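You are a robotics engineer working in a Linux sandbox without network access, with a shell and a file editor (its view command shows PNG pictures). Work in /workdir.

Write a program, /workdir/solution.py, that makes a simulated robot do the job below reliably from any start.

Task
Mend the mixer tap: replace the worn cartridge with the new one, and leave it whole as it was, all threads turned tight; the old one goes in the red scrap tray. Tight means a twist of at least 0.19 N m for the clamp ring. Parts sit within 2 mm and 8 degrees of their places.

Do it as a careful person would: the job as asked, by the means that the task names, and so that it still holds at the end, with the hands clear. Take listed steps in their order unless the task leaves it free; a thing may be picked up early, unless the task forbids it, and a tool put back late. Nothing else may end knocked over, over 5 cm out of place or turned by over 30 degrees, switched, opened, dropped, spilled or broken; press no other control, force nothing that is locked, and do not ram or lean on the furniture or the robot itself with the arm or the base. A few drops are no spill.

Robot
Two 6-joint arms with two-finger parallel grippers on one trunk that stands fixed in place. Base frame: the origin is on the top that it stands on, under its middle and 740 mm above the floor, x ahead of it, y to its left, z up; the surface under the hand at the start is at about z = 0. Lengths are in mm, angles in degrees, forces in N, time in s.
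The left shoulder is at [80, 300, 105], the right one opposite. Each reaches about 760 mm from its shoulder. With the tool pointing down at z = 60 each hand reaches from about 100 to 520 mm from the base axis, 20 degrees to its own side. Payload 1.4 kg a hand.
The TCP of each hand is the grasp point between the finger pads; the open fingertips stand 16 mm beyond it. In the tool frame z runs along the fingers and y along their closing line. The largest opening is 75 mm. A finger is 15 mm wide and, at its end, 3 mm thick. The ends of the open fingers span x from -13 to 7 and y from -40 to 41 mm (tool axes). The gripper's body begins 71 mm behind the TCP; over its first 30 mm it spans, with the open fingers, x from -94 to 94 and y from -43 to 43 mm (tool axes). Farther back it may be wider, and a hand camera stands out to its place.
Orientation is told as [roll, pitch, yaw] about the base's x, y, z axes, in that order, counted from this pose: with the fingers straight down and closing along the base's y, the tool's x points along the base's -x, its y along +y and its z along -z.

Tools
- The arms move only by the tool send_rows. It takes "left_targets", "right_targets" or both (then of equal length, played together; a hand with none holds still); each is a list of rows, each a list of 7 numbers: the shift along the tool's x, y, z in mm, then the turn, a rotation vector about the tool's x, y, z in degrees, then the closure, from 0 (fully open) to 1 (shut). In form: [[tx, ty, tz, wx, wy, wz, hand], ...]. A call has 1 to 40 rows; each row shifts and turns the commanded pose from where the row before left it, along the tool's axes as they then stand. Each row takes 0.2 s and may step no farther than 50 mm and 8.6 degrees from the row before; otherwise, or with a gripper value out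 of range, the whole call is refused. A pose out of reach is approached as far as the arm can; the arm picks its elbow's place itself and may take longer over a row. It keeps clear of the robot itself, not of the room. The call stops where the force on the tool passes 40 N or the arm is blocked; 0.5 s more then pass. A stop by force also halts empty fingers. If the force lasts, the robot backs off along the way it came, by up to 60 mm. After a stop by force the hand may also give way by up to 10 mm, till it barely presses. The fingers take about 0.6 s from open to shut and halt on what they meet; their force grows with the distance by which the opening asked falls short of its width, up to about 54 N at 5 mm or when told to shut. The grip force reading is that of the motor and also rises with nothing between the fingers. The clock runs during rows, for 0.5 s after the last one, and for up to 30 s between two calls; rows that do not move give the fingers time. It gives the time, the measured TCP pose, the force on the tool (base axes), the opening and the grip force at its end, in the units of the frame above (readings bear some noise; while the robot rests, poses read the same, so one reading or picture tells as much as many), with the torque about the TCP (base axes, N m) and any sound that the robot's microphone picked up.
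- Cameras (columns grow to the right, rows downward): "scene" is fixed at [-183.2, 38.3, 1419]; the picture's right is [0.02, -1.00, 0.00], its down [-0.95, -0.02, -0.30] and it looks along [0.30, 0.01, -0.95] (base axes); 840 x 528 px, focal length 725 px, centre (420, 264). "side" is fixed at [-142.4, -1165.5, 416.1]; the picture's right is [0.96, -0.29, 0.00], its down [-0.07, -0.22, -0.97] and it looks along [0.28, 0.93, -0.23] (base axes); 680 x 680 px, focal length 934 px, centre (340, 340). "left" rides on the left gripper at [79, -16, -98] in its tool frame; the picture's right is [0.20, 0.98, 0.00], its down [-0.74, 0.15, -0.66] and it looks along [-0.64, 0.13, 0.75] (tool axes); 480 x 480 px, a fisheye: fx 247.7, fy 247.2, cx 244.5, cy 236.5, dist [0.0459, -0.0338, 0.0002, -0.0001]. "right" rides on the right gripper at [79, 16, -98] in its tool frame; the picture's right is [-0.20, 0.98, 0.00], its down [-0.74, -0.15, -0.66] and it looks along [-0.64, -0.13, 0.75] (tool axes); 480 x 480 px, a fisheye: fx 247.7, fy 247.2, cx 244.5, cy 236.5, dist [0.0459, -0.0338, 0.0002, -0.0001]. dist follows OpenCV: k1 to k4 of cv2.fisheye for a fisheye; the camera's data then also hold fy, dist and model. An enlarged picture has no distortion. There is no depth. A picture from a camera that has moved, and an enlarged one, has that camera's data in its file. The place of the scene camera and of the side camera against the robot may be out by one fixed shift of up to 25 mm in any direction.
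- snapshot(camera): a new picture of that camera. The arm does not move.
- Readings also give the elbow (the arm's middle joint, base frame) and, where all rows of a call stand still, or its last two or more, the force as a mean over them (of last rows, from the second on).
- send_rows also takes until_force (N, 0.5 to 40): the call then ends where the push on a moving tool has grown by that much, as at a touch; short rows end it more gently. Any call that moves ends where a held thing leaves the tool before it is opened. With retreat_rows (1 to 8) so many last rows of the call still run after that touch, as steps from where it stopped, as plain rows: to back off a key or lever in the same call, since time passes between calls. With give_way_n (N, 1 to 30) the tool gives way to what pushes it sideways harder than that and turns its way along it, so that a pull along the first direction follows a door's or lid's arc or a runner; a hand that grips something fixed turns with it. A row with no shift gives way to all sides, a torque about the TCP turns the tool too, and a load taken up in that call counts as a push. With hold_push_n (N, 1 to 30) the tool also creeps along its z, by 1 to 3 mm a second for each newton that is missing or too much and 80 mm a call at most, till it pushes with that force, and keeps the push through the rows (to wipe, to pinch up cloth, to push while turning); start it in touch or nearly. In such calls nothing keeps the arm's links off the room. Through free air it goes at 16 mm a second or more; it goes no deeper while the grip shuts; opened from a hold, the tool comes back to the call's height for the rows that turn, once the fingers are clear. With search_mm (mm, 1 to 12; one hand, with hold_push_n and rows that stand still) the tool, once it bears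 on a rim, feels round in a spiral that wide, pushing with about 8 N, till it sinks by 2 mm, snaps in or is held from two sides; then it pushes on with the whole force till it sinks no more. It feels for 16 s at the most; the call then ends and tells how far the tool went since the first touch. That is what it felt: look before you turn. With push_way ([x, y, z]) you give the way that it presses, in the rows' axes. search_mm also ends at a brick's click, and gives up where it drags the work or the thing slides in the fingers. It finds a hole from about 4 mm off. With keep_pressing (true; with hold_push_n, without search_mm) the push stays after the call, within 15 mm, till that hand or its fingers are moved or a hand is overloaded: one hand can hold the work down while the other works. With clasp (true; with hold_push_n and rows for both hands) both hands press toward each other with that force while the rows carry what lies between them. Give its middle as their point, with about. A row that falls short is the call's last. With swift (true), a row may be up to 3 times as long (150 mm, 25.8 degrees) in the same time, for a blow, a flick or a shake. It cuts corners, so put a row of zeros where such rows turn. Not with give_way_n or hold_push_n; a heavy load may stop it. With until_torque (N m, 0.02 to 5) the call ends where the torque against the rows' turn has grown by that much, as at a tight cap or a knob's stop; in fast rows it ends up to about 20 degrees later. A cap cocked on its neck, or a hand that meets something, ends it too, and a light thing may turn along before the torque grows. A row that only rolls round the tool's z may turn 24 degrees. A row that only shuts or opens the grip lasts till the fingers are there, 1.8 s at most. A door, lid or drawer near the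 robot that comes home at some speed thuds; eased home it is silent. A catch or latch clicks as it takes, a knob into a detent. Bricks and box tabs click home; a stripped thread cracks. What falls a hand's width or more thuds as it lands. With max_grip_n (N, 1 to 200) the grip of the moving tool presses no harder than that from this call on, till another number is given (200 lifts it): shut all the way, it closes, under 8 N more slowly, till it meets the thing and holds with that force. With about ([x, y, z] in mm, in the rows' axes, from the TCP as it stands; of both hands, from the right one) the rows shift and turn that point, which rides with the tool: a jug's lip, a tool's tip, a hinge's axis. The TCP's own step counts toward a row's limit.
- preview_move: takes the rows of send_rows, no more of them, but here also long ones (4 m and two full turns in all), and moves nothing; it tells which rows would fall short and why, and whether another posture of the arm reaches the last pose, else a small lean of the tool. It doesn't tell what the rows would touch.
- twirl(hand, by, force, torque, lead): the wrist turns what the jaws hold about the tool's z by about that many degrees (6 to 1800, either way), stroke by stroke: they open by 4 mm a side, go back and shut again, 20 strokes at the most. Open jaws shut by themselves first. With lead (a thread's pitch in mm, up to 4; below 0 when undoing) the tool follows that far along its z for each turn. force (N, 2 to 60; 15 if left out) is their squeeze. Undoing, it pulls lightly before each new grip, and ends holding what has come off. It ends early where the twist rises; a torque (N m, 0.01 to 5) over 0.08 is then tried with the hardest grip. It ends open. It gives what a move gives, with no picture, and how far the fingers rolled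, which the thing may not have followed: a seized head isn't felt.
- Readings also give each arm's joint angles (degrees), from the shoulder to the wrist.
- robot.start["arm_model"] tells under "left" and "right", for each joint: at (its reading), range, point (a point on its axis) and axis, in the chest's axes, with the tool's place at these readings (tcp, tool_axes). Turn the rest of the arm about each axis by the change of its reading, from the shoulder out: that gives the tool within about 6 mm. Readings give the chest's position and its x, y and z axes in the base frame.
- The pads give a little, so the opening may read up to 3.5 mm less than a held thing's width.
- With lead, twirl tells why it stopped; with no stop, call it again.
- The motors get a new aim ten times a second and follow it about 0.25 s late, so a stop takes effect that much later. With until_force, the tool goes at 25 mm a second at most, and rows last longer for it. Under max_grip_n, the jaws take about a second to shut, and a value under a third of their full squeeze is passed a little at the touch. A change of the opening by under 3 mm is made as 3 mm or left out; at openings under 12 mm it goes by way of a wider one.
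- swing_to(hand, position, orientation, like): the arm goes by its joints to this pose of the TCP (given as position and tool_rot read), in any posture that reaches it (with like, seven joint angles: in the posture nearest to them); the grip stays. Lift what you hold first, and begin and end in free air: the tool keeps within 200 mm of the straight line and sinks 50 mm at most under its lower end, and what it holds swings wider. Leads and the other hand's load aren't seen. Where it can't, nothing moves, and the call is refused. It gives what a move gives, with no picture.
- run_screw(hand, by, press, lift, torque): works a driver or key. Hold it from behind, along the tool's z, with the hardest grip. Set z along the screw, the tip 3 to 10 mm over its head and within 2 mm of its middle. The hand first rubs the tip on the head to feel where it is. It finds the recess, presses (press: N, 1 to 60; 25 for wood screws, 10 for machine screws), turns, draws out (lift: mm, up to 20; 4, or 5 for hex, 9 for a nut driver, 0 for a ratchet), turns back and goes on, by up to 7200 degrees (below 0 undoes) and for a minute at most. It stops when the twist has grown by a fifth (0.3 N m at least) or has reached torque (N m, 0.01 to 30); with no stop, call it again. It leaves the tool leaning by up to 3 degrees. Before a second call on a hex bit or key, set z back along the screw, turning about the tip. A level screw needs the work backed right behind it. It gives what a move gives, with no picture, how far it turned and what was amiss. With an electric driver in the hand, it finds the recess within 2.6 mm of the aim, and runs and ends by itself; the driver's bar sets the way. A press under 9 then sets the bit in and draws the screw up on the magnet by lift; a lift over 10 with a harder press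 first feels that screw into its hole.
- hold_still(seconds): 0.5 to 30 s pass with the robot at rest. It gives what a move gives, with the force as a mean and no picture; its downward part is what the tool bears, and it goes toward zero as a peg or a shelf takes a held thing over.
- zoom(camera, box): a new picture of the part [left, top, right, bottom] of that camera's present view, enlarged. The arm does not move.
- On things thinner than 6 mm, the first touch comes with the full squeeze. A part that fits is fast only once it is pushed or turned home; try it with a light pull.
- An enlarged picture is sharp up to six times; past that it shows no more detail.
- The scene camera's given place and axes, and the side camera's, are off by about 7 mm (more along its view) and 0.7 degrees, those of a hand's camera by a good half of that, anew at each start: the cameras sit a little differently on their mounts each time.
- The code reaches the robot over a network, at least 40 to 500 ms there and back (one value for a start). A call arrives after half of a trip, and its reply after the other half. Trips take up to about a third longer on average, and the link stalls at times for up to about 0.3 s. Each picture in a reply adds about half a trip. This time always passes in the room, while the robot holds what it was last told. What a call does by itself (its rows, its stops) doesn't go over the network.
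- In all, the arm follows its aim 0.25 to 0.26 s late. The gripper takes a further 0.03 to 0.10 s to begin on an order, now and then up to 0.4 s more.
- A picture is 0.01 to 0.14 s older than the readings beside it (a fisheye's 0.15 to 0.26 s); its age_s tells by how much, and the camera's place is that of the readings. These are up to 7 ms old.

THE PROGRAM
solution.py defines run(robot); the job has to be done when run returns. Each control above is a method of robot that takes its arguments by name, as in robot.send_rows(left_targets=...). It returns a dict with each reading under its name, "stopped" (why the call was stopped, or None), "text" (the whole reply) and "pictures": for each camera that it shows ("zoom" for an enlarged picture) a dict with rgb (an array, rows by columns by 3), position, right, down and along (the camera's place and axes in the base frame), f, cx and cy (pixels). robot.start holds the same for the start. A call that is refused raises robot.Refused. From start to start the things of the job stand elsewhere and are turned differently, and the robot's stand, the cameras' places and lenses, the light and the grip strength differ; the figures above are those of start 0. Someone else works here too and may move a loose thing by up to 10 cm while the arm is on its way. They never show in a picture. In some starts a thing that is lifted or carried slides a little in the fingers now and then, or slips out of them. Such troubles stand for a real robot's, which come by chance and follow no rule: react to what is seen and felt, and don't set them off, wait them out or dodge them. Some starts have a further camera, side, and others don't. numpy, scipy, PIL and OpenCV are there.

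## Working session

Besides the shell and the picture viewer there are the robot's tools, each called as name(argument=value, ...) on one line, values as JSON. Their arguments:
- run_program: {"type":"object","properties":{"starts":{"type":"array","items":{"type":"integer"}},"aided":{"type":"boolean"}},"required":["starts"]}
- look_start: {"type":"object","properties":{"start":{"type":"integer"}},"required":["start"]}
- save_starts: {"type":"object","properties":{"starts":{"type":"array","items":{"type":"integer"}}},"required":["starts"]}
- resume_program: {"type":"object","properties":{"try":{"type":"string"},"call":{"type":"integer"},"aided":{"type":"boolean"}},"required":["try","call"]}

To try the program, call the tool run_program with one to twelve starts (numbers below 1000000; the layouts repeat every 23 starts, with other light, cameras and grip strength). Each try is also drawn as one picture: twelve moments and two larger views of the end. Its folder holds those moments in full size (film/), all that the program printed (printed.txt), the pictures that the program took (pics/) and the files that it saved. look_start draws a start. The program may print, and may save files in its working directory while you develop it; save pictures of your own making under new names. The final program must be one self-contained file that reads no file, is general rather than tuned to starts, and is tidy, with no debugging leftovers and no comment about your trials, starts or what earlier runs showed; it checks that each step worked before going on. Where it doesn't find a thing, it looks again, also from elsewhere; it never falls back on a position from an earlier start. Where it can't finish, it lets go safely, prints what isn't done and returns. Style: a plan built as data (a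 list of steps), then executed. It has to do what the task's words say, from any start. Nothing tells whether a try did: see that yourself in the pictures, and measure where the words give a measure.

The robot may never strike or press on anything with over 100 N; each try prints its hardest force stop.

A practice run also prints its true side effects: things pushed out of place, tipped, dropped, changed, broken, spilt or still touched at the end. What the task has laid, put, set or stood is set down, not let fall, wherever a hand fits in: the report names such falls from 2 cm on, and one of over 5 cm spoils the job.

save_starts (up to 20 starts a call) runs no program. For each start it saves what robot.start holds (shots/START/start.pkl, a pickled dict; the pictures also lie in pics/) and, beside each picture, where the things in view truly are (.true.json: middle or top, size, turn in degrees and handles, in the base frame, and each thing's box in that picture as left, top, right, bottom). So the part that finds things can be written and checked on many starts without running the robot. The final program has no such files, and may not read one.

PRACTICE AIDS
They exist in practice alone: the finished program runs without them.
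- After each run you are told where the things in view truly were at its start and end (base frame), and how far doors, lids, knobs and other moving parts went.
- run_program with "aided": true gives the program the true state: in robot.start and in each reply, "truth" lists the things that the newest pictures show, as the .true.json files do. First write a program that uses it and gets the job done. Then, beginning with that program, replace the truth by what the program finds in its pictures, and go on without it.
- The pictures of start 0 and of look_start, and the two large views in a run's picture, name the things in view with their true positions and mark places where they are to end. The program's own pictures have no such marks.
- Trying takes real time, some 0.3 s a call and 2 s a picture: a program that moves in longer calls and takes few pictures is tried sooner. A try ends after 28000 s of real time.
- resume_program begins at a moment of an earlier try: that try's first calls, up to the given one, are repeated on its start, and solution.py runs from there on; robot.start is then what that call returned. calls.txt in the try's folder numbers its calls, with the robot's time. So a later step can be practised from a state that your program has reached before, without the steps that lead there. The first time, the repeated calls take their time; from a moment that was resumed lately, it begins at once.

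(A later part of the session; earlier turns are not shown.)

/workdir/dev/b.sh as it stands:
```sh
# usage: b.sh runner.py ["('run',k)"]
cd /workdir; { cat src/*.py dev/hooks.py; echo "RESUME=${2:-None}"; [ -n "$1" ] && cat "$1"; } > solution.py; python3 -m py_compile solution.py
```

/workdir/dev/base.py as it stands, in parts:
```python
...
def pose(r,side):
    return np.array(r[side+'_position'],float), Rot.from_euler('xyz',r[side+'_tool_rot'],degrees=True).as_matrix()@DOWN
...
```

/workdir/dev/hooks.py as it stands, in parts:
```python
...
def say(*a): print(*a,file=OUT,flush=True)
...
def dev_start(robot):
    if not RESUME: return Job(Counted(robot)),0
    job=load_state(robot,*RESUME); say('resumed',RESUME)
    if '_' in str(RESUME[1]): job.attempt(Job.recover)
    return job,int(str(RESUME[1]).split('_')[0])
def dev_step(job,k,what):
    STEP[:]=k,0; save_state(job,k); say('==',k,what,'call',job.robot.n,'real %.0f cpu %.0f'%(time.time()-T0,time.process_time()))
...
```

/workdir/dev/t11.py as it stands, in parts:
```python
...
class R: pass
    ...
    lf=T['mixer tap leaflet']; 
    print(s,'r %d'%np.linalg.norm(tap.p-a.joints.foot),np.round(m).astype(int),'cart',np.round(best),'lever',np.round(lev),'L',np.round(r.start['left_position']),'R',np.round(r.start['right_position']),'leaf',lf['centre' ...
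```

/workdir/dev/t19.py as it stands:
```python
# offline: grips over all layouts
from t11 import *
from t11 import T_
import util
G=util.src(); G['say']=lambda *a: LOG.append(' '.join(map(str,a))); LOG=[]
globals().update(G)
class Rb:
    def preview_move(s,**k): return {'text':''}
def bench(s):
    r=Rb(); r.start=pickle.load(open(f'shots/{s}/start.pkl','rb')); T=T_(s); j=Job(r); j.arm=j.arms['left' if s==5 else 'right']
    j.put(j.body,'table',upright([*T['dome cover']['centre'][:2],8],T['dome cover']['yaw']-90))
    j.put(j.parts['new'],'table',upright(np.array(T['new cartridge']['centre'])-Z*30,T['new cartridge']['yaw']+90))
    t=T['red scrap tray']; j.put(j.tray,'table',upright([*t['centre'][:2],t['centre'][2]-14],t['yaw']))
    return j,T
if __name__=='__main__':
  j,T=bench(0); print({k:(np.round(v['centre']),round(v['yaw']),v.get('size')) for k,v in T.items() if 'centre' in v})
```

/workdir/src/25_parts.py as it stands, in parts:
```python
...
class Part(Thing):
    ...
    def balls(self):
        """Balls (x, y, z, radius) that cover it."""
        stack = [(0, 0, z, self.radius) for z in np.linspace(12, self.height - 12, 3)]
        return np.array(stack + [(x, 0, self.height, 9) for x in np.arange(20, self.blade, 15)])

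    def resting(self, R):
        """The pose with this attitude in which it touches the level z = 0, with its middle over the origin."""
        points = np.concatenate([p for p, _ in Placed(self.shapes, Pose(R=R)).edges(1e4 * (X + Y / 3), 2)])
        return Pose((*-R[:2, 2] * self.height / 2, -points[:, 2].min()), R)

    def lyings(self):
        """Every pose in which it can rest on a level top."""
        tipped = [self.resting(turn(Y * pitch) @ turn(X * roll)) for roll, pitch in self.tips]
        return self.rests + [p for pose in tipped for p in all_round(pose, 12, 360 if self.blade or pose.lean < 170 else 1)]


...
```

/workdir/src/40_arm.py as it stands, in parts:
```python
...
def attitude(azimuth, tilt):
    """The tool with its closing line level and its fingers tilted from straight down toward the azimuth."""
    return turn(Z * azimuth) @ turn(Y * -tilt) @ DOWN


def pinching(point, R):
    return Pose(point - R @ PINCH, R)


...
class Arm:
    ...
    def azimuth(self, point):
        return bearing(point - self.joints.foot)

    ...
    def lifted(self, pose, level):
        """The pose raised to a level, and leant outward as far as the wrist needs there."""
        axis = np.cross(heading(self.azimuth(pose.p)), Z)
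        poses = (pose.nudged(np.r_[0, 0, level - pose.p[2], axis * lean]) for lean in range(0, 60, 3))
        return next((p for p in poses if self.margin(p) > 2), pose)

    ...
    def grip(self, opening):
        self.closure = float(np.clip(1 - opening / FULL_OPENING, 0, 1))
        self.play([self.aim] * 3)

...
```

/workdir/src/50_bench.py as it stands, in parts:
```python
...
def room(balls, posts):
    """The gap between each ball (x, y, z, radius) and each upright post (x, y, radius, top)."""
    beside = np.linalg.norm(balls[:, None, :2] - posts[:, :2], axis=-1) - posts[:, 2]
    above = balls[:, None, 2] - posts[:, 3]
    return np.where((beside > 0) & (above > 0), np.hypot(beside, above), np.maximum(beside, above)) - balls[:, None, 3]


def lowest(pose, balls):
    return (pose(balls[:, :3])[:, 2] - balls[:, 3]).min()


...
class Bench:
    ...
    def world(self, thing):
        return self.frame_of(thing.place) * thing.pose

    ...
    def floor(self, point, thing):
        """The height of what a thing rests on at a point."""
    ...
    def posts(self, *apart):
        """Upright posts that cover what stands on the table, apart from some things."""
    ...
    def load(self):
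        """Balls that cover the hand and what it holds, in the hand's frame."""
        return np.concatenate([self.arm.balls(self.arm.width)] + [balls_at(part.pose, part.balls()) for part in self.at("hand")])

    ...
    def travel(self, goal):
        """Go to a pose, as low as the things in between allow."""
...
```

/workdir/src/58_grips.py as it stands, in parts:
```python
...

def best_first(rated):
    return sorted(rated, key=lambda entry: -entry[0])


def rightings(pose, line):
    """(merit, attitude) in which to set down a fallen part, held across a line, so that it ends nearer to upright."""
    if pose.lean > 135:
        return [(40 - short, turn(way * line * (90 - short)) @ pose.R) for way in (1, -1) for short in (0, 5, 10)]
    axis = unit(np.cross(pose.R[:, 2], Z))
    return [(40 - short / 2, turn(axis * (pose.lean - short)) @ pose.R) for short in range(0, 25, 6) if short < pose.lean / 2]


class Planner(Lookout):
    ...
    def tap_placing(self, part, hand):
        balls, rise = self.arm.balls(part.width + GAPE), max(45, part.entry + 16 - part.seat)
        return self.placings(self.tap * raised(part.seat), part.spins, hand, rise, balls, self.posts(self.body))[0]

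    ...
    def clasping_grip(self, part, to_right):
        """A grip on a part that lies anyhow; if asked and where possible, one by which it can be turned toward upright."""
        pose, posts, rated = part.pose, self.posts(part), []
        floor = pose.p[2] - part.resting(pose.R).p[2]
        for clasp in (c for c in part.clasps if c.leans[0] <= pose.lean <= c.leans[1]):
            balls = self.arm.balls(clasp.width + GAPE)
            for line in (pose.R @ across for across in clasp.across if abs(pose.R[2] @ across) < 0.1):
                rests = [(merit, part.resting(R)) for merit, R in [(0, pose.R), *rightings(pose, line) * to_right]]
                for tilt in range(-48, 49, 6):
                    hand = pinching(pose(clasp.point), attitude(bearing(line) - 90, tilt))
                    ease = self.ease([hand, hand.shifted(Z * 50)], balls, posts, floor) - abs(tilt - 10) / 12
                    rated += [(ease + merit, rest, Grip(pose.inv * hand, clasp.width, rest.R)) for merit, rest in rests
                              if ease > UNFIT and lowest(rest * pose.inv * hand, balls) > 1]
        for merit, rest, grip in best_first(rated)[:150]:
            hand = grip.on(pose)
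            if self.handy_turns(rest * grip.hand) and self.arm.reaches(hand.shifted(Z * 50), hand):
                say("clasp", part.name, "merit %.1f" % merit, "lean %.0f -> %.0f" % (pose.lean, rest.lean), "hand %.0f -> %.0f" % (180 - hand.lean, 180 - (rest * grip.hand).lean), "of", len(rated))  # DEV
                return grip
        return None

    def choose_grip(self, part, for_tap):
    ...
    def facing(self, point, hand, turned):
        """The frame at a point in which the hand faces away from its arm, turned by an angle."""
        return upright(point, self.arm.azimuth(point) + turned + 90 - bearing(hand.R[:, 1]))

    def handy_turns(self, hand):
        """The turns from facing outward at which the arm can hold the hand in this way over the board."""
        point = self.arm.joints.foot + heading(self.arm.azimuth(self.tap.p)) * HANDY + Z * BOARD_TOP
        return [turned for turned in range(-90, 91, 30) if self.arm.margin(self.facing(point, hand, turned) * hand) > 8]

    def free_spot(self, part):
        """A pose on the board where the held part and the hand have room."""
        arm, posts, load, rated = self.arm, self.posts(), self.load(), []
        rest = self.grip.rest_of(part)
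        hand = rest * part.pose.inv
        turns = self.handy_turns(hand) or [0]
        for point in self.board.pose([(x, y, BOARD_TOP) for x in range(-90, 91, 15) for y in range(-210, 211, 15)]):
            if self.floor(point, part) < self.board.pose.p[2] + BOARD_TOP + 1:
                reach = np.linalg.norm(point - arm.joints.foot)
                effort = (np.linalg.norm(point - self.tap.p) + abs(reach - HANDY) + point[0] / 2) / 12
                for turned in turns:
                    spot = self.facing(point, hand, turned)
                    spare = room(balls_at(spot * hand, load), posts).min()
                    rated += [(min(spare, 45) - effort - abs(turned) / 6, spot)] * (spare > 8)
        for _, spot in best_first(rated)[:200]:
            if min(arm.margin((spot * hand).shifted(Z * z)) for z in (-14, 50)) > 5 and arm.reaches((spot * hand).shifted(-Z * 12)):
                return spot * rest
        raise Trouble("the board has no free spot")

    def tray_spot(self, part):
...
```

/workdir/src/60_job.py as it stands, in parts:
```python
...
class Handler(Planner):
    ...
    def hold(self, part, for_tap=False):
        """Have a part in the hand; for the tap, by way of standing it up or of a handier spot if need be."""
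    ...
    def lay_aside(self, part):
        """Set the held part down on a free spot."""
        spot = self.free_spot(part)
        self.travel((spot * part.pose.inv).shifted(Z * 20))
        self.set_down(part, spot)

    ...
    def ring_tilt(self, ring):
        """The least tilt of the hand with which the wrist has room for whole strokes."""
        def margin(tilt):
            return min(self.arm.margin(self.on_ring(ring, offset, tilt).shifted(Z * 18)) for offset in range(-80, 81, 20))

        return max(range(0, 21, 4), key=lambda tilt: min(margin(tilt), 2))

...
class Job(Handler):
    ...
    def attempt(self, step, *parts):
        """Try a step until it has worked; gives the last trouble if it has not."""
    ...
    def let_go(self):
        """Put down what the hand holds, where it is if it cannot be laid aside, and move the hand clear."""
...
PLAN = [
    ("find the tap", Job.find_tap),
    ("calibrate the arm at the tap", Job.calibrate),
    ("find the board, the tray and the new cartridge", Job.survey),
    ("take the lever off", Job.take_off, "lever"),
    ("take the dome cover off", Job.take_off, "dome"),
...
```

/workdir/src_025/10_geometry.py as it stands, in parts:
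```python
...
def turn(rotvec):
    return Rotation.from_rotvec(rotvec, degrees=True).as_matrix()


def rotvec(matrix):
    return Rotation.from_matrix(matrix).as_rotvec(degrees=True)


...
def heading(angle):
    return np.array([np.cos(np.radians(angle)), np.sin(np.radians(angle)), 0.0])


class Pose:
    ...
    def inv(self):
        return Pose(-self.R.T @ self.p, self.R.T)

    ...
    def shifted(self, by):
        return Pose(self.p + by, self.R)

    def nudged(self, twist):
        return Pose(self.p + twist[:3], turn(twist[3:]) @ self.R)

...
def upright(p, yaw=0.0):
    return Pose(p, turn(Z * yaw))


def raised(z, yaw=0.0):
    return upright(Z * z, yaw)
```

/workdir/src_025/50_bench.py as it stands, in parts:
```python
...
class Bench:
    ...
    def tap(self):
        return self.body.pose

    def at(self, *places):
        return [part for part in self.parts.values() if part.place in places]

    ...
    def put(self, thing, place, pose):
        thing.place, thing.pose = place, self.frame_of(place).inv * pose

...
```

```bash
cd /workdir && sed -i "s/round(v\['yaw'\])/v.get('yaw')/" dev/t19.py && python3 dev/t19.py; python3 - <<'EOF'
import json,glob
d=json.load(open('/workdir/shots/11/pics/000_scene.true.json')); d=d if isinstance(d,list) else d.get('things',d)
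print([ (t['name'],[k for k in t if k not in('name','box')]) for t in d])
EOF
```

```text
{'mixer tap body': (array([ 343., -104.,   58.]), -99.0, [150.0, 179.0, 100.0]), 'new cartridge': (array([ 141., -197.,   30.]), 145.0, [29.0, 29.0, 60.0]), 'dome cover': (array([ 370., -108.,  113.]), -99.0, [51.0, 51.0, 33.0]), 'tap lever': (array([ 343., -104.,  146.]), -99.0, [30.0, 85.0, 31.0]), 'red scrap tray': (array([ 331., -265.,   22.]), 91.0, [110.0, 90.0, 28.0]), 'mixer tap board': (array([ 330., -120.,   12.]), -90.0, [560.0, 300.0, 23.0]), 'mixer tap leaflet': (array([639., 257., 133.]), -90.0, [420.0, 193.0, 265.0]), 'green t-shirt': (array([ 361., -602.,   32.]), None, None)}
[('mixer tap body', ['centre', 'size', 'yaw', 'tilt', 'foot_top_z']), ('new cartridge', ['centre', 'size', 'yaw', 'tilt', 'foot_top_z']), ('dome cover', ['centre', 'size', 'yaw', 'tilt', 'foot_top_z']), ('tap lever', ['centre', 'size', 'yaw', 'tilt', 'foot_top_z']), ('scrap', ['top', 'size', 'yaw']), ('red scrap tray', ['centre', 'size', 'yaw', 'tilt', 'foot_top_z']), ('mixer tap leaflet', ['centre', 'size', 'yaw', 'tilt', 'foot_top_z']), ('mixer tap board', ['centre', 'size', 'yaw', 'tilt', 'foot_top_z']), ('water purifier board', ['centre', 'size', 'yaw', 'tilt', 'foot_top_z']), ('green t-shirt', ['centre', 'corners', 'top_z', 'own_corners', 'lies_open', 'neck'])]
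```

```bash
cd /workdir && python3 - <<'EOF'
s=open('dev/t19.py').read()
s=s[:s.index("if __name__")]
s=s.replace("    return j,T","    t=T['mixer tap board']; j.put(j.board,'table',upright([*t['centre'][:2],0],t['yaw']+90))\n    return j,T")
s+='''
def fake_pick(j,p,for_tap):
    g=j.grip=j.choose_grip(p,for_tap); j.arm.tool=g.on(j.world(p)); j.arm.width=g.width; j.put(p,'hand',j.world(p))
def fake_lay(j,p):
    sp=j.free_spot(p); j.put(p,'table',sp); return sp
if __name__=='__main__':
  for s in range(23):
    j,T=bench(s); LOG.clear(); t0=time.time(); out=[]
    P=j.parts
    for n in ('lever','dome','ring'):
        if n=='ring': out.append('tilt%d'%j.ring_tilt(P[n])); P[n].pose=raised(96)
        fake_pick(j,P[n],False); sp=fake_lay(j,P[n]); out.append('%s(%d,%d)d%d'%(n[0],*sp.p[:2],np.linalg.norm(sp.p-j.tap.p)))
    fake_pick(j,P['worn'],False); sp=j.tray_spot(P['worn']); out.append('tray%d m%d'%(j.tray.pose.inv(sp.p)[0].round(),j.arm.margin(sp*P['worn'].pose.inv))); j.put(P['worn'],'table',sp)
    for n in ('new','ring','dome','lever'):
        for k in range(3):
            fake_pick(j,P[n],True)
            if j.tap_placing(P[n],P[n].pose.inv)[0]>UNFIT: break
            fake_lay(j,P[n]); out.append('REGRIP'+n)
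        j.put(P[n],'tap',j.tap*raised(P[n].seat))
    print(s,*out,'|',*['/'.join(l.split()[-5::2]) for l in LOG],'%.0fs'%(time.time()-t0))
'''
open('dev/t19.py','w').write(s)
EOF
python3 dev/t19.py
```

```text
Traceback (most recent call last):
  File "/workdir/dev/t19.py", line 27, in <module>
    fake_pick(j,P[n],False); sp=fake_lay(j,P[n]); out.append('%s(%d,%d)d%d'%(n[0],*sp.p[:2],np.linalg.norm(sp.p-j.tap.p)))
                                ~~~~~~~~^^^^^^^^
  File "/workdir/dev/t19.py", line 20, in fake_lay
    sp=j.free_spot(p); j.put(p,'table',sp); return sp
  File "/workdir/src/58_grips.py", line 100, in free_spot
    rated += [(min(spare, 45) - effort - abs(turned) / 6, spot)] * (spare > 8)
             ~~~~~~~~~~~~~~~~~~~~~~~~~~~~~~~~~~~~~~~~~~~~~~~~~~~~^~~~~~~~~~~~~
TypeError: can't multiply sequence by non-int of type 'numpy.bool'
```

```bash
cd /workdir && python3 - <<'EOF'
p='/workdir/src/58_grips.py'; s=open(p).read()
s=s.replace('''                    rated += [(min(spare, 45) - effort - abs(turned) / 6, spot)] * (spare > 8)
''','''                    if spare > 8:
                        rated.append((min(spare, 45) - effort - abs(turned) / 6, spot))
''')
s=s.replace('''                rests = [(merit, part.resting(R)) for merit, R in [(0, pose.R), *rightings(pose, line) * to_right]]''','''                rests = [(merit, part.resting(R)) for merit, R in [(0, pose.R)] + (rightings(pose, line) if to_right else [])]''')
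open(p,'w').write(s)
EOF
python3 dev/t19.py
```

```text
0 l(240,30)d189 d(345,75)d184 tilt4 r(240,-180)d148 tray0 m35 | 11.9/28/-23 13.9/20/4 13.9/20/4 9.9/36/-41 4.3/20/-87 13.9/20/0 13.9/20/0 12.8/20/0 2s
1 l(262,48)d166 d(427,-372)d285 tilt0 r(367,48)d166 tray0 m42 | 9.9/36/-42 14.0/20/0 14.0/20/0 11.6/28/30 13.0/20/-10 14.0/20/-0 14.0/20/-0 11.2/28/-30 2s
2 l(240,9)d169 d(330,3)d174 tilt0 r(248,-306)d149 tray0 m39 | 11.9/28/-23 13.9/20/4 13.9/20/4 9.9/36/-41 9.6/36/44 13.5/20/-15 13.9/20/0 13.0/20/-30 2s
3 l(194,8)d153 d(405,-237)d182 tilt0 r(333,-261)d150 tray0 m51 | 12.6/28/-2 13.8/20/4 13.8/20/4 12.3/28/-11 13.6/20/6 13.8/20/0 13.8/20/0 13.9/20/0 2s
4 l(248,52)d168 d(353,67)d170 tilt0 r(428,-353)d275 tray0 m33 | 11.8/28/-25 13.9/20/2 13.9/20/2 9.9/36/-43 11.0/28/-20 13.5/20/15 13.9/20/0 13.0/20/-30 2s
5 l(264,431)d169 d(373,112)d179 tilt0 r(284,160)d151 tray0 m51 | 12.6/28/-2 13.8/20/7 13.8/20/7 12.4/28/7 11.2/20/-83 13.8/20/0 13.8/20/0 13.9/20/0 2s
6 l(245,71)d165 d(415,-210)d168 tilt0 r(335,73)d159 tray0 m41 | 11.8/28/-26 14.0/20/1 14.0/20/1 9.8/36/-44 11.2/28/12 14.0/20/0 14.0/20/0 12.0/20/-60 2s
7 l(200,-29)d191 d(302,20)d175 tilt0 r(212,30)d226 tray0 m47 | 12.3/28/-12 14.0/20/0 14.0/20/0 11.7/28/-30 12.3/20/48 14.0/20/0 14.0/20/-0 13.6/20/0 2s
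8 l(223,-5)d183 d(327,14)d175 tilt0 r(250,55)d227 tray0 m50 | 12.5/28/-6 13.8/20/6 13.8/20/6 11.8/28/-24 11.9/20/62 13.8/20/0 13.8/20/0 13.8/20/0 2s
9 l(212,0)d179 d(387,-288)d158 tilt0 r(282,-301)d151 tray0 m46 | 12.5/28/-4 13.8/20/5 13.8/20/5 12.5/28/5 12.9/20/-33 13.8/20/0 13.8/20/0 13.9/20/0 2s
10 l(227,-13)d176 d(332,0)d167 tilt0 r(402,-286)d148 tray0 m49 | 12.6/28/-3 13.8/20/6 13.8/20/6 12.4/28/6 12.3/20/-48 13.8/20/0 13.8/20/0 13.9/20/0 2s
11 l(202,-91)d149 d(245,-49)d136 tilt0 r(299,2)d154 tray0 m51 | 12.4/28/8 13.9/20/-4 13.9/20/-4 11.8/28/26 12.6/20/-43 13.9/20/0 12.4/20/-45 13.7/20/0 2s
12 l(253,46)d164 d(403,-231)d172 tilt0 r(328,-242)d136 tray0 m46 | 12.4/28/-8 13.9/20/4 13.9/20/4 11.8/28/-26 13.1/20/2 13.8/20/0 13.9/20/0 13.0/20/-30 2s
13 l(244,-82)d205 d(333,-62)d181 tilt0 r(242,-337)d166 tray0 m54 | 12.4/28/-8 13.9/20/4 13.9/20/4 11.8/28/-26 12.0/20/58 13.5/20/-15 13.9/20/0 13.7/20/0 2s
14 l(304,-286)d160 d(396,-374)d265 tilt0 r(239,-2)d138 tray0 m36 | 9.4/36/-49 13.8/20/-7 13.8/20/-7 11.9/28/23 11.2/20/-82 10.5/20/0 13.8/20/0 11.0/28/0 2s
15 l(251,57)d187 d(357,81)d184 tilt0 r(247,-17)d133 tray0 m48 | 12.6/28/1 13.9/20/-2 13.9/20/-2 12.1/28/-17 11.2/20/83 11.0/20/-90 13.9/20/0 14.0/20/0 2s
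16 l(165,-42)d146 d(368,-222)d177 tilt0 r(199,-12)d120 tray0 m36 | 12.4/28/7 13.8/20/-5 13.8/20/-5 11.8/28/25 12.1/20/55 5.9/20/-45 13.8/20/0 13.8/20/0 2s
17 l(337,-237)d152 d(202,33)d166 tilt0 r(202,-207)d168 tray0 m44 | 12.1/28/-16 13.9/20/-4 13.9/20/-4 11.5/28/-34 3.9/20/86 13.0/20/-30 13.9/20/0 13.5/20/0 2s
18 l(323,-345)d213 d(382,-421)d303 tilt0 r(224,1)d147 tray0 m33 | 12.1/28/-17 13.8/20/-5 13.8/20/-5 10.8/28/-35 11.5/28/-27 13.5/20/-15 13.8/20/-0 13.4/20/0 2s
19 l(240,45)d185 d(345,75)d179 tilt0 r(270,-240)d157 tray0 m49 | 12.6/28/-3 13.9/20/3 13.9/20/3 12.3/28/-12 12.1/20/54 13.9/20/0 13.9/20/0 13.9/20/0 2s
20 l(258,-1)d182 d(385,-276)d149 tilt0 r(361,-15)d190 tray0 m37 | 10.1/36/-35 13.8/20/7 13.8/20/7 10.1/36/37 10.8/28/55 13.8/20/0 13.8/20/0 11.5/28/-30 2s
21 l(225,46)d177 d(330,63)d183 tilt0 r(350,-236)d131 tray0 m48 | 12.5/28/-6 13.8/20/6 13.8/20/6 11.9/28/-24 11.5/20/72 12.0/20/60 13.8/20/0 13.8/20/0 2s
22 l(246,56)d179 d(236,-243)d149 tilt0 r(416,-225)d157 tray0 m50 | 11.5/28/-34 13.8/20/-7 13.8/20/-7 11.0/28/38 11.2/28/-42 13.8/20/0 13.5/20/-15 11.8/20/-30 2s
```

```bash
cd /workdir && cat > dev/t20.py <<'EOF'
from t19 import *
import t19
rng=np.random.default_rng(1)
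for name,tip in (('ring',0),('ring',1),('dome',0),('dome',1),('new',0),('lever',0),('lever',1),('lever',2),('lever',3)):
  res=[]; t0=time.time()
  for trial in range(8):
    j,T=bench(int(rng.integers(23))); p=j.parts[name]; 
    for q in ('lever','dome'):
        if name!='lever' and q!=name: j.parts[q].place='lost'
    while 1:
        pt=j.tap.p+heading(rng.uniform(0,360))*rng.uniform(110,220); pt[2]=0
        p.place='lost'
        if room(np.array([[*pt[:2],20,40]]),j.posts()).min()>0 and pt[0]<500: break
    roll,pitch=p.tips[tip]
    j.put(p,'table',upright(pt+Z*j.floor(pt,p),rng.uniform(0,360))*p.resting(turn(Y*pitch)@turn(X*roll)))
    LOG.clear(); seq='r%d:'%np.linalg.norm(pt-j.arm.joints.foot)
    try:
      for k in range(5):
        fake_pick(j,p,True)
        if j.grip.attitude is None and j.tap_placing(p,p.pose.inv)[0]>UNFIT: seq+='OK'; break
        sp=fake_lay(j,p); seq+='%d>'%sp.lean
        best=min(p.lyings(),key=lambda r:np.linalg.norm(rotvec(r.R@sp.R.T))) if sp.lean>45 or j.grip.attitude is not None and abs(sp.lean-24.7)<0.2 else upright((0,0,0),sp.yaw)
        j.put(p,'table',best.shifted(sp(Z*p.height/2)*(1,1,0)+Z*8))
    except Trouble as e: seq+=str(e)[-9:]
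    res.append(seq)
  print(name,p.tips[tip],res,'%.1fs'%((time.time()-t0)/8))
EOF
python3 dev/t20.py
```

```text
ring (90, 0) ['r400:89>89>89>89>89>', 'r286:24>OK', 'r348:12>OK', 'r261:24>OK', 'r449:89>6>OK', 'r546:89>24>OK', 'r132:6>OK', 'r122: of reach'] 0.8s
ring (180, 0) ['r359:100>OK', 'r168:95>OK', 'r467:95>OK', 'r431:95>18>OK', 'r120:95>95>18>OK', 'r425:95>95>18>OK', 'r136:99>12>OK', 'r431:95>89>89>89>89>'] 2.3s
dome (90, 0) ['r401:89>89>89>89>89>', 'r467:89>89>89>89>89>', 'r434:18>OK', 'r418:12>OK', 'r440:6>OK', 'r449:0>OK', 'r355:12>OK', 'r193:0>OK'] 1.0s
dome (180, 0) ['r392:90>90>24>OK', 'r483:90>OK', 'r408:89>12>OK', 'r485:90>12>OK', 'r300:95>89>89>89>89>', 'r469:90>90>12>OK', 'r442:90>6>OK', 'r377:90>OK'] 2.9s
new (90, 0) ['r175:89>24>OK', 'r431:0>OK', 'r316:24>OK', 'r285:24>OK', 'r412:89>24>OK', 'r327:18>OK', 'r358:89>24>OK', 'r446:24>OK'] 0.5s
lever (90, 6.6) ['r484:18>OK', 'r493:24>0>0>0>0>', 'r419:18>0>0>0>0>', 'r435:18>OK', 'r410:18>0>0>0>0>', 'r462:24>0>0>0>0>', 'r303:18>0>0>0>0>', 'r458:free spot'] 1.5s
lever (-90, 6.6) ['r373:18>0>0>0>0>', 'r502:18> of reach', 'r416:18>0>0>0>0>', 'r485:24>0>0>0>0>', 'r460:24>0>0>0>0>', 'r112:free spot', 'r417:18>OK', 'r132:free spot'] 1.2s
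lever (180, -4.2) ['r458:90>free spot', 'r342:94>18>0>0>0>', 'r432: of reach', 'r457:90>18>0>0>0>', 'r377:175>90>18>OK', 'r285:90>18>0>0>0>', 'r383:175>90>18>0>0>', 'r172:90>18>0>0>0>'] 1.3s
lever (0, 24.7) ['r353:0>OK', 'r351:0>OK', 'r438:0>0>0>0>0>', 'r296:0>OK', 'r344:0>0>0>0>0>', 'r506:0>OK', 'r360:0>OK', 'r456: of reach'] 1.0s
```

```bash
cd /workdir && cat > dev/t21.py <<'EOF'
from t19 import *
j,T=bench(0); a=j.arm
print(a.joints.limits.T)
for r in (160,220,290,360,430):
    print('r',r,'tilts -48..48 by 12')
    for turned in (0,30,60,90,110,-90):
        print('  ',turned,[int(a.margin(pinching(a.joints.foot+heading(30)*r+Z*25,attitude(30+turned,t)))) for t in range(-48,49,12)])
b=a.balls(65)
print([(t,round(-lowest(pinching(Z*0,attitude(0,t)),b),1)) for t in range(-54,55,6)])
EOF
python3 dev/t21.py
```

```text
[[-148.  -88.    2.  -88.    2. -118.]
 [ 173.  118.  175.   88.  178.  118.]]
r 160 tilts -48..48 by 12
   0 [2, 10, 18, 25, 33, 30, 21, 14, 7]
   30 [5, 12, 19, 26, 32, 30, 23, 17, 12]
   60 [11, 18, 23, 28, 32, 31, 27, 25, 15]
   90 [22, 26, 28, 30, 30, 28, 15, 0, -15]
   110 [29, 27, 27, 27, 22, 9, -4, -17, -28]
   -90 [22, 26, 28, 30, 30, 28, 15, 0, -15]
r 220 tilts -48..48 by 12
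   0 [-6, 3, 13, 24, 34, 40, 29, 19, 8]
   30 [-2, 6, 16, 25, 34, 40, 31, 23, 14]
   60 [7, 15, 22, 28, 34, 38, 37, 33, 31]
   90 [22, 27, 31, 33, 34, 29, 18, 7, -6]
   110 [36, 35, 35, 28, 18, 8, -1, -12, -23]
   -90 [22, 27, 31, 33, 34, 29, 18, 7, -6]
r 290 tilts -48..48 by 12
   0 [-21, -8, 5, 18, 31, 45, 42, 30, 17]
   30 [-16, -3, 8, 20, 32, 43, 44, 34, 24]
   60 [-1, 8, 17, 25, 32, 39, 44, 45, 40]
   90 [21, 26, 30, 33, 33, 28, 21, 11, 0]
   110 [41, 37, 29, 23, 16, 8, 0, -9, -19]
   -90 [21, 27, 30, 33, 33, 28, 20, 11, 0]
r 360 tilts -48..48 by 12
   0 [-90, -90, -10, 8, 25, 41, 58, 44, 31]
   30 [-90, -25, -4, 11, 25, 40, 54, 48, 37]
   60 [-15, -2, 8, 18, 27, 35, 42, 49, 41]
   90 [16, 22, 26, 28, 29, 28, 22, 14, 5]
   110 [36, 30, 25, 19, 14, 8, 1, -6, -16]
   -90 [16, 22, 26, 28, 29, 28, 22, 14, 5]
r 430 tilts -48..48 by 12
   0 [-90, -90, -90, -90, 13, 34, 53, 61, 46]
   30 [-90, -90, -90, -12, 14, 32, 49, 66, 53]
   60 [-90, -90, -11, 5, 17, 27, 36, 44, 42]
   90 [6, 13, 17, 20, 20, 20, 18, 14, 7]
   110 [29, 25, 21, 17, 13, 8, 2, -5, -23]
   -90 [7, 13, 18, 20, 21, 20, 18, 14, 7]
[(-54, np.float64(38.2)), (-48, np.float64(25.7)), (-42, np.float64(13.3)), (-36, np.float64(9.1)), (-30, np.float64(9.0)), (-24, np.float64(8.9)), (-18, np.float64(8.6)), (-12, np.float64(8.3)), (-6, np.float64(7.9)), (0, np.float64(7.5)), (6, np.float64(8.4)), (12, np.float64(9.3)), (18, np.float64(10.0)), (24, np.float64(10.7)), (30, np.float64(11.2)), (36, np.float64(11.7)), (42, np.float64(12.0)), (48, np.float64(14.3)), (54, np.float64(29.2))]
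```

```bash
cd /workdir && python3 - <<'EOF'
p='/workdir/src/58_grips.py'; s=open(p).read()
s=s.replace('''        return [turned for turned in range(-90, 91, 30) if self.arm.margin(self.facing(point, hand, turned) * hand) > 8]
''','''        return [turned for turned in range(-135, 136, 15) if self.arm.margin(self.facing(point, hand, turned) * hand) > 8]
''')
s=s.replace('''        turns = self.handy_turns(hand) or [0]
''','''        wanted = 0 if self.grip.attitude is None else CROSSWISE
        turns = sorted(self.handy_turns(hand) or [0], key=lambda turned: abs(abs(turned) - wanted))[:5]
''')
s=s.replace("- effort - abs(turned) / 6, spot))","- effort - abs(abs(turned) - wanted) / 3, spot))")
s=s.replace('''

def best_first''','''CROSSWISE = 75   # turned so far from facing outward, the hand can tilt fully both ways to stand a part up


def best_first''',1)
open(p,'w').write(s)
EOF
python3 dev/t20.py
```

```text
ring (90, 0) ['r400:89>24>OK', 'r286:24>OK', 'r348:12>OK', 'r261:24>OK', 'r449:89>6>OK', 'r546:89>18>OK', 'r132:6>OK', 'r122: of reach'] 0.7s
ring (180, 0) ['r359:100>OK', 'r168:95>OK', 'r467:95>OK', 'r431:95>18>OK', 'r120:95>95>18>OK', 'r425:95>95>18>OK', 'r136:99>12>OK', 'r431:95>89>24>OK'] 2.3s
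dome (90, 0) ['r401:89>18>OK', 'r467:89>18>OK', 'r434:18>OK', 'r418:12>OK', 'r440:6>OK', 'r449:0>OK', 'r355:12>OK', 'r193:0>OK'] 0.7s
dome (180, 0) ['r392:90>OK', 'r483:90>89>89>89>24>', 'r408:89>12>OK', 'r485:90>12>OK', 'r300:95>24>OK', 'r469:90>90>12>OK', 'r442:90>6>OK', 'r377:90>OK'] 3.3s
new (90, 0) ['r175:89>24>OK', 'r431:0>OK', 'r316:24>OK', 'r285:24>OK', 'r412:89>18>OK', 'r327:18>OK', 'r358:89>18>OK', 'r446:24>OK'] 0.6s
lever (90, 6.6) ['r484:18>OK', 'r493:24>0>OK', 'r419:18>0>OK', 'r435:18>OK', 'r410:18>0>OK', 'r462:24>0>OK', 'r303:18>0>OK', 'r458:free spot'] 0.6s
lever (-90, 6.6) ['r373:18>0>OK', 'r502:18> of reach', 'r416:18> of reach', 'r485:24>0>OK', 'r460:24>0>OK', 'r112:24>OK', 'r417:18>OK', 'r132:free spot'] 0.6s
lever (180, -4.2) ['r458:90>18>OK', 'r342:94>18>0>OK', 'r432: of reach', 'r457:90>18>0>OK', 'r377:175>90>18>OK', 'r285:90>18>0>OK', 'r383:175>175>90>18>0>', 'r172:90>18>0>OK'] 1.1s
lever (0, 24.7) ['r353:0>OK', 'r351:0>OK', 'r438:0>OK', 'r296:0>OK', 'r344:0>OK', 'r506:0>OK', 'r360:0>OK', 'r456: of reach'] 0.5s
```

```bash
cd /workdir && cat > dev/drop.py <<'EOF'

def run(robot):
    job,first=dev_start(robot)
    rng=np.random.default_rng(int(abs(job.robot.start['right_position'][0]*10+job.robot.start['left_position'][1]*1000))+SEED)
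    for k,(what,step,*names) in enumerate(PLAN[:3]):
        if k<first: continue
        dev_step(job,k,what)
        if job.attempt(step): return print('fail',k)
    def drop(job,part,height,tilt,roll):
        job.hold(part); spot=job.free_spot(part); pose=(spot*part.pose.inv).shifted(Z*height)
        az=job.arm.azimuth(pose.p)
        pose=pose.nudged(np.r_[0,0,0,heading(az)*roll]).nudged(np.r_[0,0,0,np.cross(heading(az),Z)*tilt])
        job.travel(job.arm.lifted(pose,pose.p[2])); job.arm.grip(75); job.put(part,'lost',job.world(part)); say('DROPPED',part.name,part.pose.p,part.pose.lean)
    def mend(job,part):
        job.hold(part,for_tap=True); job.lay_aside(part)
    for k,name in enumerate(('lever','dome','new')):
        if 3+2*k<first-1: continue
        part=job.parts[name]
        if 3+2*k>=first:
            dev_step(job,3+2*k,'drop '+name)
            if job.attempt(drop,part,rng.uniform(70,130),rng.uniform(0,45),rng.choice([-1,1])*rng.uniform(35,65)): print('fail drop',name); continue
        dev_step(job,4+2*k,'mend '+name)
        print(name,job.attempt(mend,part))
        if job.at('hand'): job.let_go()
    dev_step(job,99,'done')
SEED=0
EOF
sh dev/b.sh dev/drop.py && echo ok
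sed -i 's/\[ -n "$1" \] && cat "$1"; }/[ -z "$1" ] || cat "$1"; }/' dev/b.sh; cat dev/b.sh
```

```text
ok
# usage: b.sh runner.py ["('run',k)"]
cd /workdir; { cat src/*.py dev/hooks.py; echo "RESUME=${2:-None}"; [ -z "$1" ] || cat "$1"; } > solution.py; python3 -m py_compile solution.py
```

run_program(starts=[0,3,5,7,11,14], aided=true)

```text
start 0: the program ran to its end; ended at 519 s after 243 calls; force stops 0; side effects: mt new is still touched; picture: runs/026_start0/film.png
truly, at the start (base frame, mm): mixer tap body middle [343.0, -104.0, 58.0], turned -99.0 degrees; new cartridge middle [141.0, -197.0, 30.0], turned 145.0 degrees; dome cover middle [370.0, -108.0, 113.0], turned -99.0 degrees; tap lever middle [343.0, -104.0, 146.0], turned -99.0 degrees; scrap top [331.0, -265.0, 12.0], turned 91.0 degrees; red scrap tray middle [331.0, -265.0, 22.0], turned 91.0 degrees; mixer tap board middle [330.0, -120.0, 12.0], turned -90.0 degrees; mixer tap leaflet middle [639.0, 257.0, 133.0], turned -90.0 degrees; green t-shirt middle [361.0, -602.0, 32.0], its own corners (two of the hem, then the upper outer ends) [[365.0, -681.0, 1.0], [357.0, -609.0, 1.0], [459.0, -553.0, 1.0], [284.0, -657.0, 1.0]], the middle of its top edge [383.0, -518.0, 5.0], 20% lying open
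truly, at the end (base frame, mm): mixer tap body middle [343.0, -104.0, 58.0], turned -99.0 degrees; new cartridge middle [145.0, -191.0, 158.0], turned 144.0 degrees; clamp ring middle [370.0, -108.0, 111.0], turned -99.0 degrees; dome cover middle [252.0, 2.0, 34.0], turned -105.0 degrees; tap lever middle [421.0, 93.0, 17.0], turned 101.0 degrees; worn cartridge middle [370.0, -108.0, 116.0], turned -99.0 degrees; scrap top [331.0, -265.0, 12.0], turned 91.0 degrees; mixer tap leaflet middle [639.0, 257.0, 133.0], turned -90.0 degrees; red scrap tray middle [331.0, -265.0, 22.0], turned 91.0 degrees; mixer tap board middle [330.0, -120.0, 12.0], turned -90.0 degrees
TROUBLE 3_0 stopped in row 5 (right hand): the held thing left the tool; the comma
[ WARN:0@220.086] global loadsave.cpp:1063 imwrite_ Unsupported depth image for selected encoder is fallbacked to CV_8U.
TROUBLE 3_1 the lever is out of reach
TROUBLE 3_2 the lever is out of reach
TROUBLE 3_3 the lever is out of reach
TROUBLE 3_4 the lever is out of reach
TROUBLE 3_5 the lever is out of reach
fail drop lever
TROUBLE 6_0 the dome cover does not show in the hand
TROUBLE 6_1 the dome cover does not show in the hand
TROUBLE 6_2 the dome cover does not show in the hand
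TROUBLE 6_3 the dome cover does not show in the hand
TROUBLE 6_4 the dome cover does not show in the hand
TROUBLE 6_5 the dome cover does not show in the hand
dome the dome cover does not show in the hand
TROUBLE 6_6 the dome cover does not show in the hand
TROUBLE 6_7 the dome cover does not show in the hand
TROUBLE 6_8 the dome cover does not show in the hand
TROUBLE 6_9 the dome cover does not show in the hand
TROUBLE 6_10 the dome cover does not show in the hand
TROUBLE 6_11 the dome cover does not show in the hand
TROUBLE 7_0 a pose is out of reach
TROUBLE 7_1 a pose is out of reach
TROUBLE 7_2 a pose is out of reach
TROUBLE 7_3 a pose is out of reach
TROUBLE 7_4 a pose is out of reach
TROUBLE 7_5 a pose is out of reach
fail drop new

start 3: the program ran to its end; ended at 594 s after 285 calls; force stops 0; side effects: none; picture: runs/026_start3/film.png
truly, at the start (base frame, mm): mixer tap body middle [234.0, -146.0, 58.0], turned -60.0 degrees; new cartridge middle [260.0, -344.0, 38.0], turned 84.0 degrees; dome cover middle [257.0, -132.0, 113.0], turned -60.0 degrees; tap lever middle [234.0, -146.0, 146.0], turned -60.0 degrees; scrap top [371.0, -378.0, 12.0], turned -83.0 degrees; red scrap tray middle [371.0, -378.0, 22.0], turned -83.0 degrees; mixer tap board middle [309.0, -189.0, 12.0], turned -83.0 degrees; mixer tap leaflet middle [607.0, 167.0, 133.0], turned -89.0 degrees; green t-shirt middle [361.0, -702.0, 32.0], its own corners (two of the hem, then the upper outer ends) [[365.0, -781.0, 1.0], [357.0, -709.0, 1.0], [459.0, -653.0, 1.0], [284.0, -757.0, 1.0]], the middle of its top edge [383.0, -618.0, 5.0], 20% lying open
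truly, at the end (base frame, mm): mixer tap body middle [234.0, -146.0, 58.0], turned -60.0 degrees; new cartridge middle [296.0, -30.0, 22.0], turned -111.0 degrees; clamp ring middle [257.0, -133.0, 111.0], turned -60.0 degrees; dome cover middle [409.0, -239.0, 25.0], turned 134.0 degrees; tap lever middle [297.0, 139.0, 12.0], turned 2.0 degrees; worn cartridge middle [257.0, -133.0, 116.0], turned -60.0 degrees; scrap top [371.0, -381.0, 12.0], turned -81.0 degrees; mixer tap board middle [309.0, -189.0, 12.0], turned -83.0 degrees; mixer tap leaflet middle [607.0, 167.0, 133.0], turned -89.0 degrees; red scrap tray middle [371.0, -381.0, 22.0], turned -81.0 degrees
truly, parts that move: fold-out airer turns from 0 (shut) to 90 (open) degrees: 0 at the start, 0 to 0 on the way, 0 at the end
[ WARN:0@213.191] global loadsave.cpp:1063 imwrite_ Unsupported depth image for selected encoder is fallbacked to CV_8U.
TROUBLE 4_0 the lever does not show in the hand
TROUBLE 4_1 the lever does not show in the hand
TROUBLE 4_2 the lever does not show in the hand
TROUBLE 4_3 the lever does not show in the hand
TROUBLE 4_4 the lever does not show in the hand
TROUBLE 4_5 the lever does not show in the hand
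lever the lever does not show in the hand
TROUBLE 4_6 stopped in row 5 (right hand): the held thing left the tool; the comma
TROUBLE 4_7 the board has no free spot
TROUBLE 4_8 the board has no free spot
TROUBLE 4_9 the board has no free spot
TROUBLE 4_10 the board has no free spot
TROUBLE 4_11 the board has no free spot
dome None
TROUBLE 8_0 the new cartridge is out of reach
TROUBLE 8_1 the new cartridge is out of reach
TROUBLE 8_2 the new cartridge is out of reach
TROUBLE 8_3 the new cartridge is out of reach
TROUBLE 8_4 the new cartridge is out of reach
TROUBLE 8_5 the new cartridge is out of reach
new the new cartridge is out of reach

start 5: the program ran to its end; ended at 954 s after 448 calls; force stops 0; side effects: none; picture: runs/026_start5/film.png
truly, at the start (base frame, mm): mixer tap body middle [334.0, 290.0, 58.0], turned -85.0 degrees; new cartridge middle [183.0, 144.0, 38.0], turned -45.0 degrees; dome cover middle [361.0, 292.0, 113.0], turned -85.0 degrees; tap lever middle [334.0, 290.0, 146.0], turned -85.0 degrees; scrap top [226.0, 26.0, 12.0], turned -144.0 degrees; green t-shirt middle [361.0, -302.0, 32.0], its own corners (two of the hem, then the upper outer ends) [[365.0, -381.0, 1.0], [357.0, -309.0, 1.0], [459.0, -253.0, 1.0], [284.0, -357.0, 1.0]], the middle of its top edge [383.0, -218.0, 5.0], 20% lying open; mixer tap board middle [302.0, 220.0, 12.0], turned -92.0 degrees; red scrap tray middle [226.0, 26.0, 22.0], turned -144.0 degrees; mixer tap leaflet middle [638.0, 563.0, 133.0], turned -86.0 degrees
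truly, at the end (base frame, mm): mixer tap body middle [334.0, 290.0, 58.0], turned -85.0 degrees; new cartridge middle [298.0, 146.0, 38.0], turned 56.0 degrees; clamp ring middle [361.0, 292.0, 111.0], turned -85.0 degrees; dome cover middle [131.0, 192.0, 21.0], turned -94.0 degrees; tap lever middle [231.0, 513.0, 16.0], turned -104.0 degrees; worn cartridge middle [361.0, 293.0, 116.0], turned -86.0 degrees; scrap top [226.0, 26.0, 12.0], turned -144.0 degrees; green t-shirt middle [361.0, -302.0, 32.0], its own corners (two of the hem, then the upper outer ends) [[365.0, -381.0, 1.0], [357.0, -309.0, 1.0], [459.0, -253.0, 1.0], [284.0, -357.0, 1.0]], the middle of its top edge [383.0, -218.0, 5.0], 20% lying open; mixer tap board middle [302.0, 220.0, 12.0], turned -92.0 degrees; red scrap tray middle [226.0, 26.0, 22.0], turned -144.0 degrees
[ WARN:0@206.749] global loadsave.cpp:1063 imwrite_ Unsupported depth image for selected encoder is fallbacked to CV_8U.
TROUBLE 4_0 the lever is out of reach
TROUBLE 4_1 the lever is out of reach
TROUBLE 4_2 the lever is out of reach
TROUBLE 4_3 the lever is out of reach
TROUBLE 4_4 the lever is out of reach
TROUBLE 4_5 the lever is out of reach
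lever the lever is out of reach
TROUBLE 6_0 the dome cover is not where it was
TROUBLE 6_1 the dome cover is not where it was
TROUBLE 6_2 the dome cover is not where it was
TROUBLE 6_3 the dome cover is not where it was
TROUBLE 6_4 the dome cover is not where it was
TROUBLE 6_5 the dome cover is not where it was
dome the dome cover is not where it was
TROUBLE 7_0 the new cartridge is not where it was
TROUBLE 7_1 the new cartridge has shifted
TROUBLE 8_0 the new cartridge has shifted
TROUBLE 8_1 the new cartridge has shifted
TROUBLE 8_2 the new cartridge has shifted
TROUBLE 8_3 a pose is out of reach
TROUBLE 8_4 the new cartridge is not where it was
new None

start 7: the program ran to its end; ended at 773 s after 323 calls; force stops 0; side effects: none; picture: runs/026_start7/film.png
truly, at the start (base frame, mm): mixer tap body middle [322.0, -148.0, 58.0], turned -92.0 degrees; new cartridge middle [249.0, -277.0, 38.0], turned 145.0 degrees; dome cover middle [350.0, -149.0, 113.0], turned -92.0 degrees; tap lever middle [322.0, -148.0, 146.0], turned -92.0 degrees; scrap top [349.0, -368.0, 12.0], turned -87.0 degrees; red scrap tray middle [349.0, -368.0, 22.0], turned -87.0 degrees; mixer tap board middle [298.0, -175.0, 12.0], turned -87.0 degrees; mixer tap leaflet middle [634.0, 157.0, 133.0], turned -89.0 degrees; green t-shirt middle [361.0, -702.0, 32.0], its own corners (two of the hem, then the upper outer ends) [[365.0, -781.0, 1.0], [357.0, -709.0, 1.0], [459.0, -653.0, 1.0], [284.0, -757.0, 1.0]], the middle of its top edge [383.0, -618.0, 5.0], 20% lying open
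truly, at the end (base frame, mm): mixer tap body middle [322.0, -148.0, 58.0], turned -92.0 degrees; new cartridge middle [288.0, 1.0, 38.0], turned 142.0 degrees; clamp ring middle [350.0, -149.0, 111.0], turned -92.0 degrees; dome cover middle [200.0, -4.0, 25.0], turned 179.0 degrees; tap lever middle [235.0, -116.0, 20.0], turned 124.0 degrees; worn cartridge middle [350.0, -149.0, 116.0], turned -92.0 degrees; scrap top [349.0, -368.0, 12.0], turned -87.0 degrees; mixer tap board middle [298.0, -175.0, 12.0], turned -87.0 degrees; mixer tap leaflet middle [634.0, 157.0, 133.0], turned -89.0 degrees; red scrap tray middle [349.0, -368.0, 22.0], turned -87.0 degrees
[ WARN:0@226.876] global loadsave.cpp:1063 imwrite_ Unsupported depth image for selected encoder is fallbacked to CV_8U.
TROUBLE 4_0 the lever is out of reach
TROUBLE 4_1 the lever is out of reach
TROUBLE 4_2 the lever is out of reach
TROUBLE 4_3 the lever is out of reach
TROUBLE 4_4 the lever is out of reach
TROUBLE 4_5 the lever is out of reach
lever the lever is out of reach
dome None
TROUBLE 8_0 the new cartridge has shifted
TROUBLE 8_1 a pose is out of reach
TROUBLE 8_2 the new cartridge is not where it was
new None

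start 11: the program ran to its end; ended at 1590 s after 445 calls; force stops 0; side effects: none; picture: runs/026_start11/film.png
truly, at the start (base frame, mm): mixer tap body middle [326.0, -168.0, 58.0], turned -35.0 degrees; new cartridge middle [454.0, -422.0, 38.0], turned 30.0 degrees; dome cover middle [342.0, -146.0, 113.0], turned -35.0 degrees; tap lever middle [326.0, -168.0, 146.0], turned -35.0 degrees; scrap top [482.0, -314.0, 12.0], turned -130.0 degrees; red scrap tray middle [482.0, -314.0, 22.0], turned -130.0 degrees; mixer tap leaflet middle [354.0, 371.0, 133.0], turned -48.0 degrees; mixer tap board middle [413.0, -180.0, 12.0], turned -46.0 degrees; water purifier board middle [311.0, -85.0, -168.0], turned -45.0 degrees; green t-shirt middle [751.0, -453.0, 32.0], its own corners (two of the hem, then the upper outer ends) [[811.0, -506.0, 1.0], [754.0, -461.0, 1.0], [786.0, -349.0, 1.0], [736.0, -547.0, 1.0]], the middle of its top edge [708.0, -378.0, 5.0], 20% lying open
truly, at the end (base frame, mm): mixer tap body middle [326.0, -168.0, 58.0], turned -35.0 degrees; new cartridge middle [691.0, -121.0, -721.0], turned -4.0 degrees; clamp ring middle [342.0, -146.0, 111.0], turned -35.0 degrees; dome cover middle [112.0, -40.0, 26.0], turned 114.0 degrees; tap lever middle [182.0, -78.0, 17.0], turned -104.0 degrees; worn cartridge middle [342.0, -146.0, 116.0], turned -35.0 degrees; scrap top [482.0, -314.0, 12.0], turned -130.0 degrees; mixer tap leaflet middle [354.0, 371.0, 133.0], turned -48.0 degrees; water purifier board middle [311.0, -85.0, -168.0], turned -45.0 degrees
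TROUBLE 4_0 the lever is out of reach
TROUBLE 4_1 the lever is out of reach
TROUBLE 4_2 the lever is out of reach
TROUBLE 4_3 the lever is out of reach
TROUBLE 4_4 the lever is out of reach
TROUBLE 4_5 the lever is out of reach
lever the lever is out of reach
[ WARN:0@377.028] global loadsave.cpp:1063 imwrite_ Unsupported depth image for selected encoder is fallbacked to CV_8U.
TROUBLE 6_0 the dome cover is out of reach
TROUBLE 6_1 the dome cover is out of reach
TROUBLE 6_2 the dome cover is out of reach
TROUBLE 6_3 the dome cover is out of reach
TROUBLE 6_4 the dome cover is out of reach
TROUBLE 6_5 the dome cover is out of reach
dome the dome cover is out of reach
TROUBLE 8_0 the new cartridge is nowhere to be seen
TROUBLE 8_1 the new cartridge is nowhere to be seen
TROUBLE 8_2 the new cartridge is nowhere to be seen
TROUBLE 8_3 the new cartridge is nowhere to be seen
TROUBLE 8_4 the new cartridge is nowhere to be seen
TROUBLE 8_5 the new cartridge is nowhere to be seen
new the new cartridge is nowhere to be seen

start 14: the program ran to its end; ended at 442 s after 215 calls; force stops 0; side effects: none; picture: runs/026_start14/film.png
truly, at the start (base frame, mm): mixer tap body middle [280.0, -112.0, 58.0], turned -121.0 degrees; new cartridge middle [377.0, -257.0, 38.0], turned -74.0 degrees; dome cover middle [303.0, -126.0, 113.0], turned -121.0 degrees; tap lever middle [280.0, -112.0, 146.0], turned -121.0 degrees; scrap top [261.0, -417.0, 12.0], turned 14.0 degrees; mixer tap board middle [333.0, -196.0, 12.0], turned -89.0 degrees; red scrap tray middle [261.0, -417.0, 22.0], turned 14.0 degrees; mixer tap leaflet middle [636.0, 165.0, 133.0], turned -90.0 degrees; green t-shirt middle [361.0, -702.0, 32.0], its own corners (two of the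 hem, then the upper outer ends) [[365.0, -781.0, 1.0], [357.0, -709.0, 1.0], [459.0, -653.0, 1.0], [284.0, -757.0, 1.0]], the middle of its top edge [383.0, -618.0, 5.0], 20% lying open
truly, at the end (base frame, mm): mixer tap body middle [280.0, -112.0, 58.0], turned -121.0 degrees; new cartridge middle [368.0, -272.0, 38.0], turned 6.0 degrees; clamp ring middle [303.0, -126.0, 111.0], turned -121.0 degrees; dome cover middle [389.0, -243.0, -710.0], turned -162.0 degrees; tap lever middle [265.0, -284.0, 23.0], turned -102.0 degrees; worn cartridge middle [303.0, -126.0, 116.0], turned -121.0 degrees; scrap top [259.0, -420.0, 12.0], turned 14.0 degrees; mixer tap board middle [333.0, -196.0, 12.0], turned -89.0 degrees; red scrap tray middle [259.0, -420.0, 22.0], turned 14.0 degrees; mixer tap leaflet middle [636.0, 165.0, 133.0], turned -90.0 degrees; green t-shirt middle [361.0, -702.0, 32.0], its own corners (two of the hem, then the upper outer ends) [[365.0, -781.0, 1.0], [357.0, -709.0, 1.0], [459.0, -653.0, 1.0], [284.0, -757.0, 1.0]], the middle of its top edge [383.0, -618.0, 5.0], 20% lying open
[ WARN:0@225.209] global loadsave.cpp:1063 imwrite_ Unsupported depth image for selected encoder is fallbacked to CV_8U.
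lever None
TROUBLE 6_0 the dome cover is out of reach
TROUBLE 6_1 the dome cover is out of reach
TROUBLE 6_2 the dome cover is out of reach
TROUBLE 6_3 the dome cover is out of reach
TROUBLE 6_4 the dome cover is out of reach
TROUBLE 6_5 the dome cover is out of reach
dome the dome cover is out of reach
TROUBLE 7_0 stopped in row 14 (right hand): the held thing left the tool; the comm
new None
```

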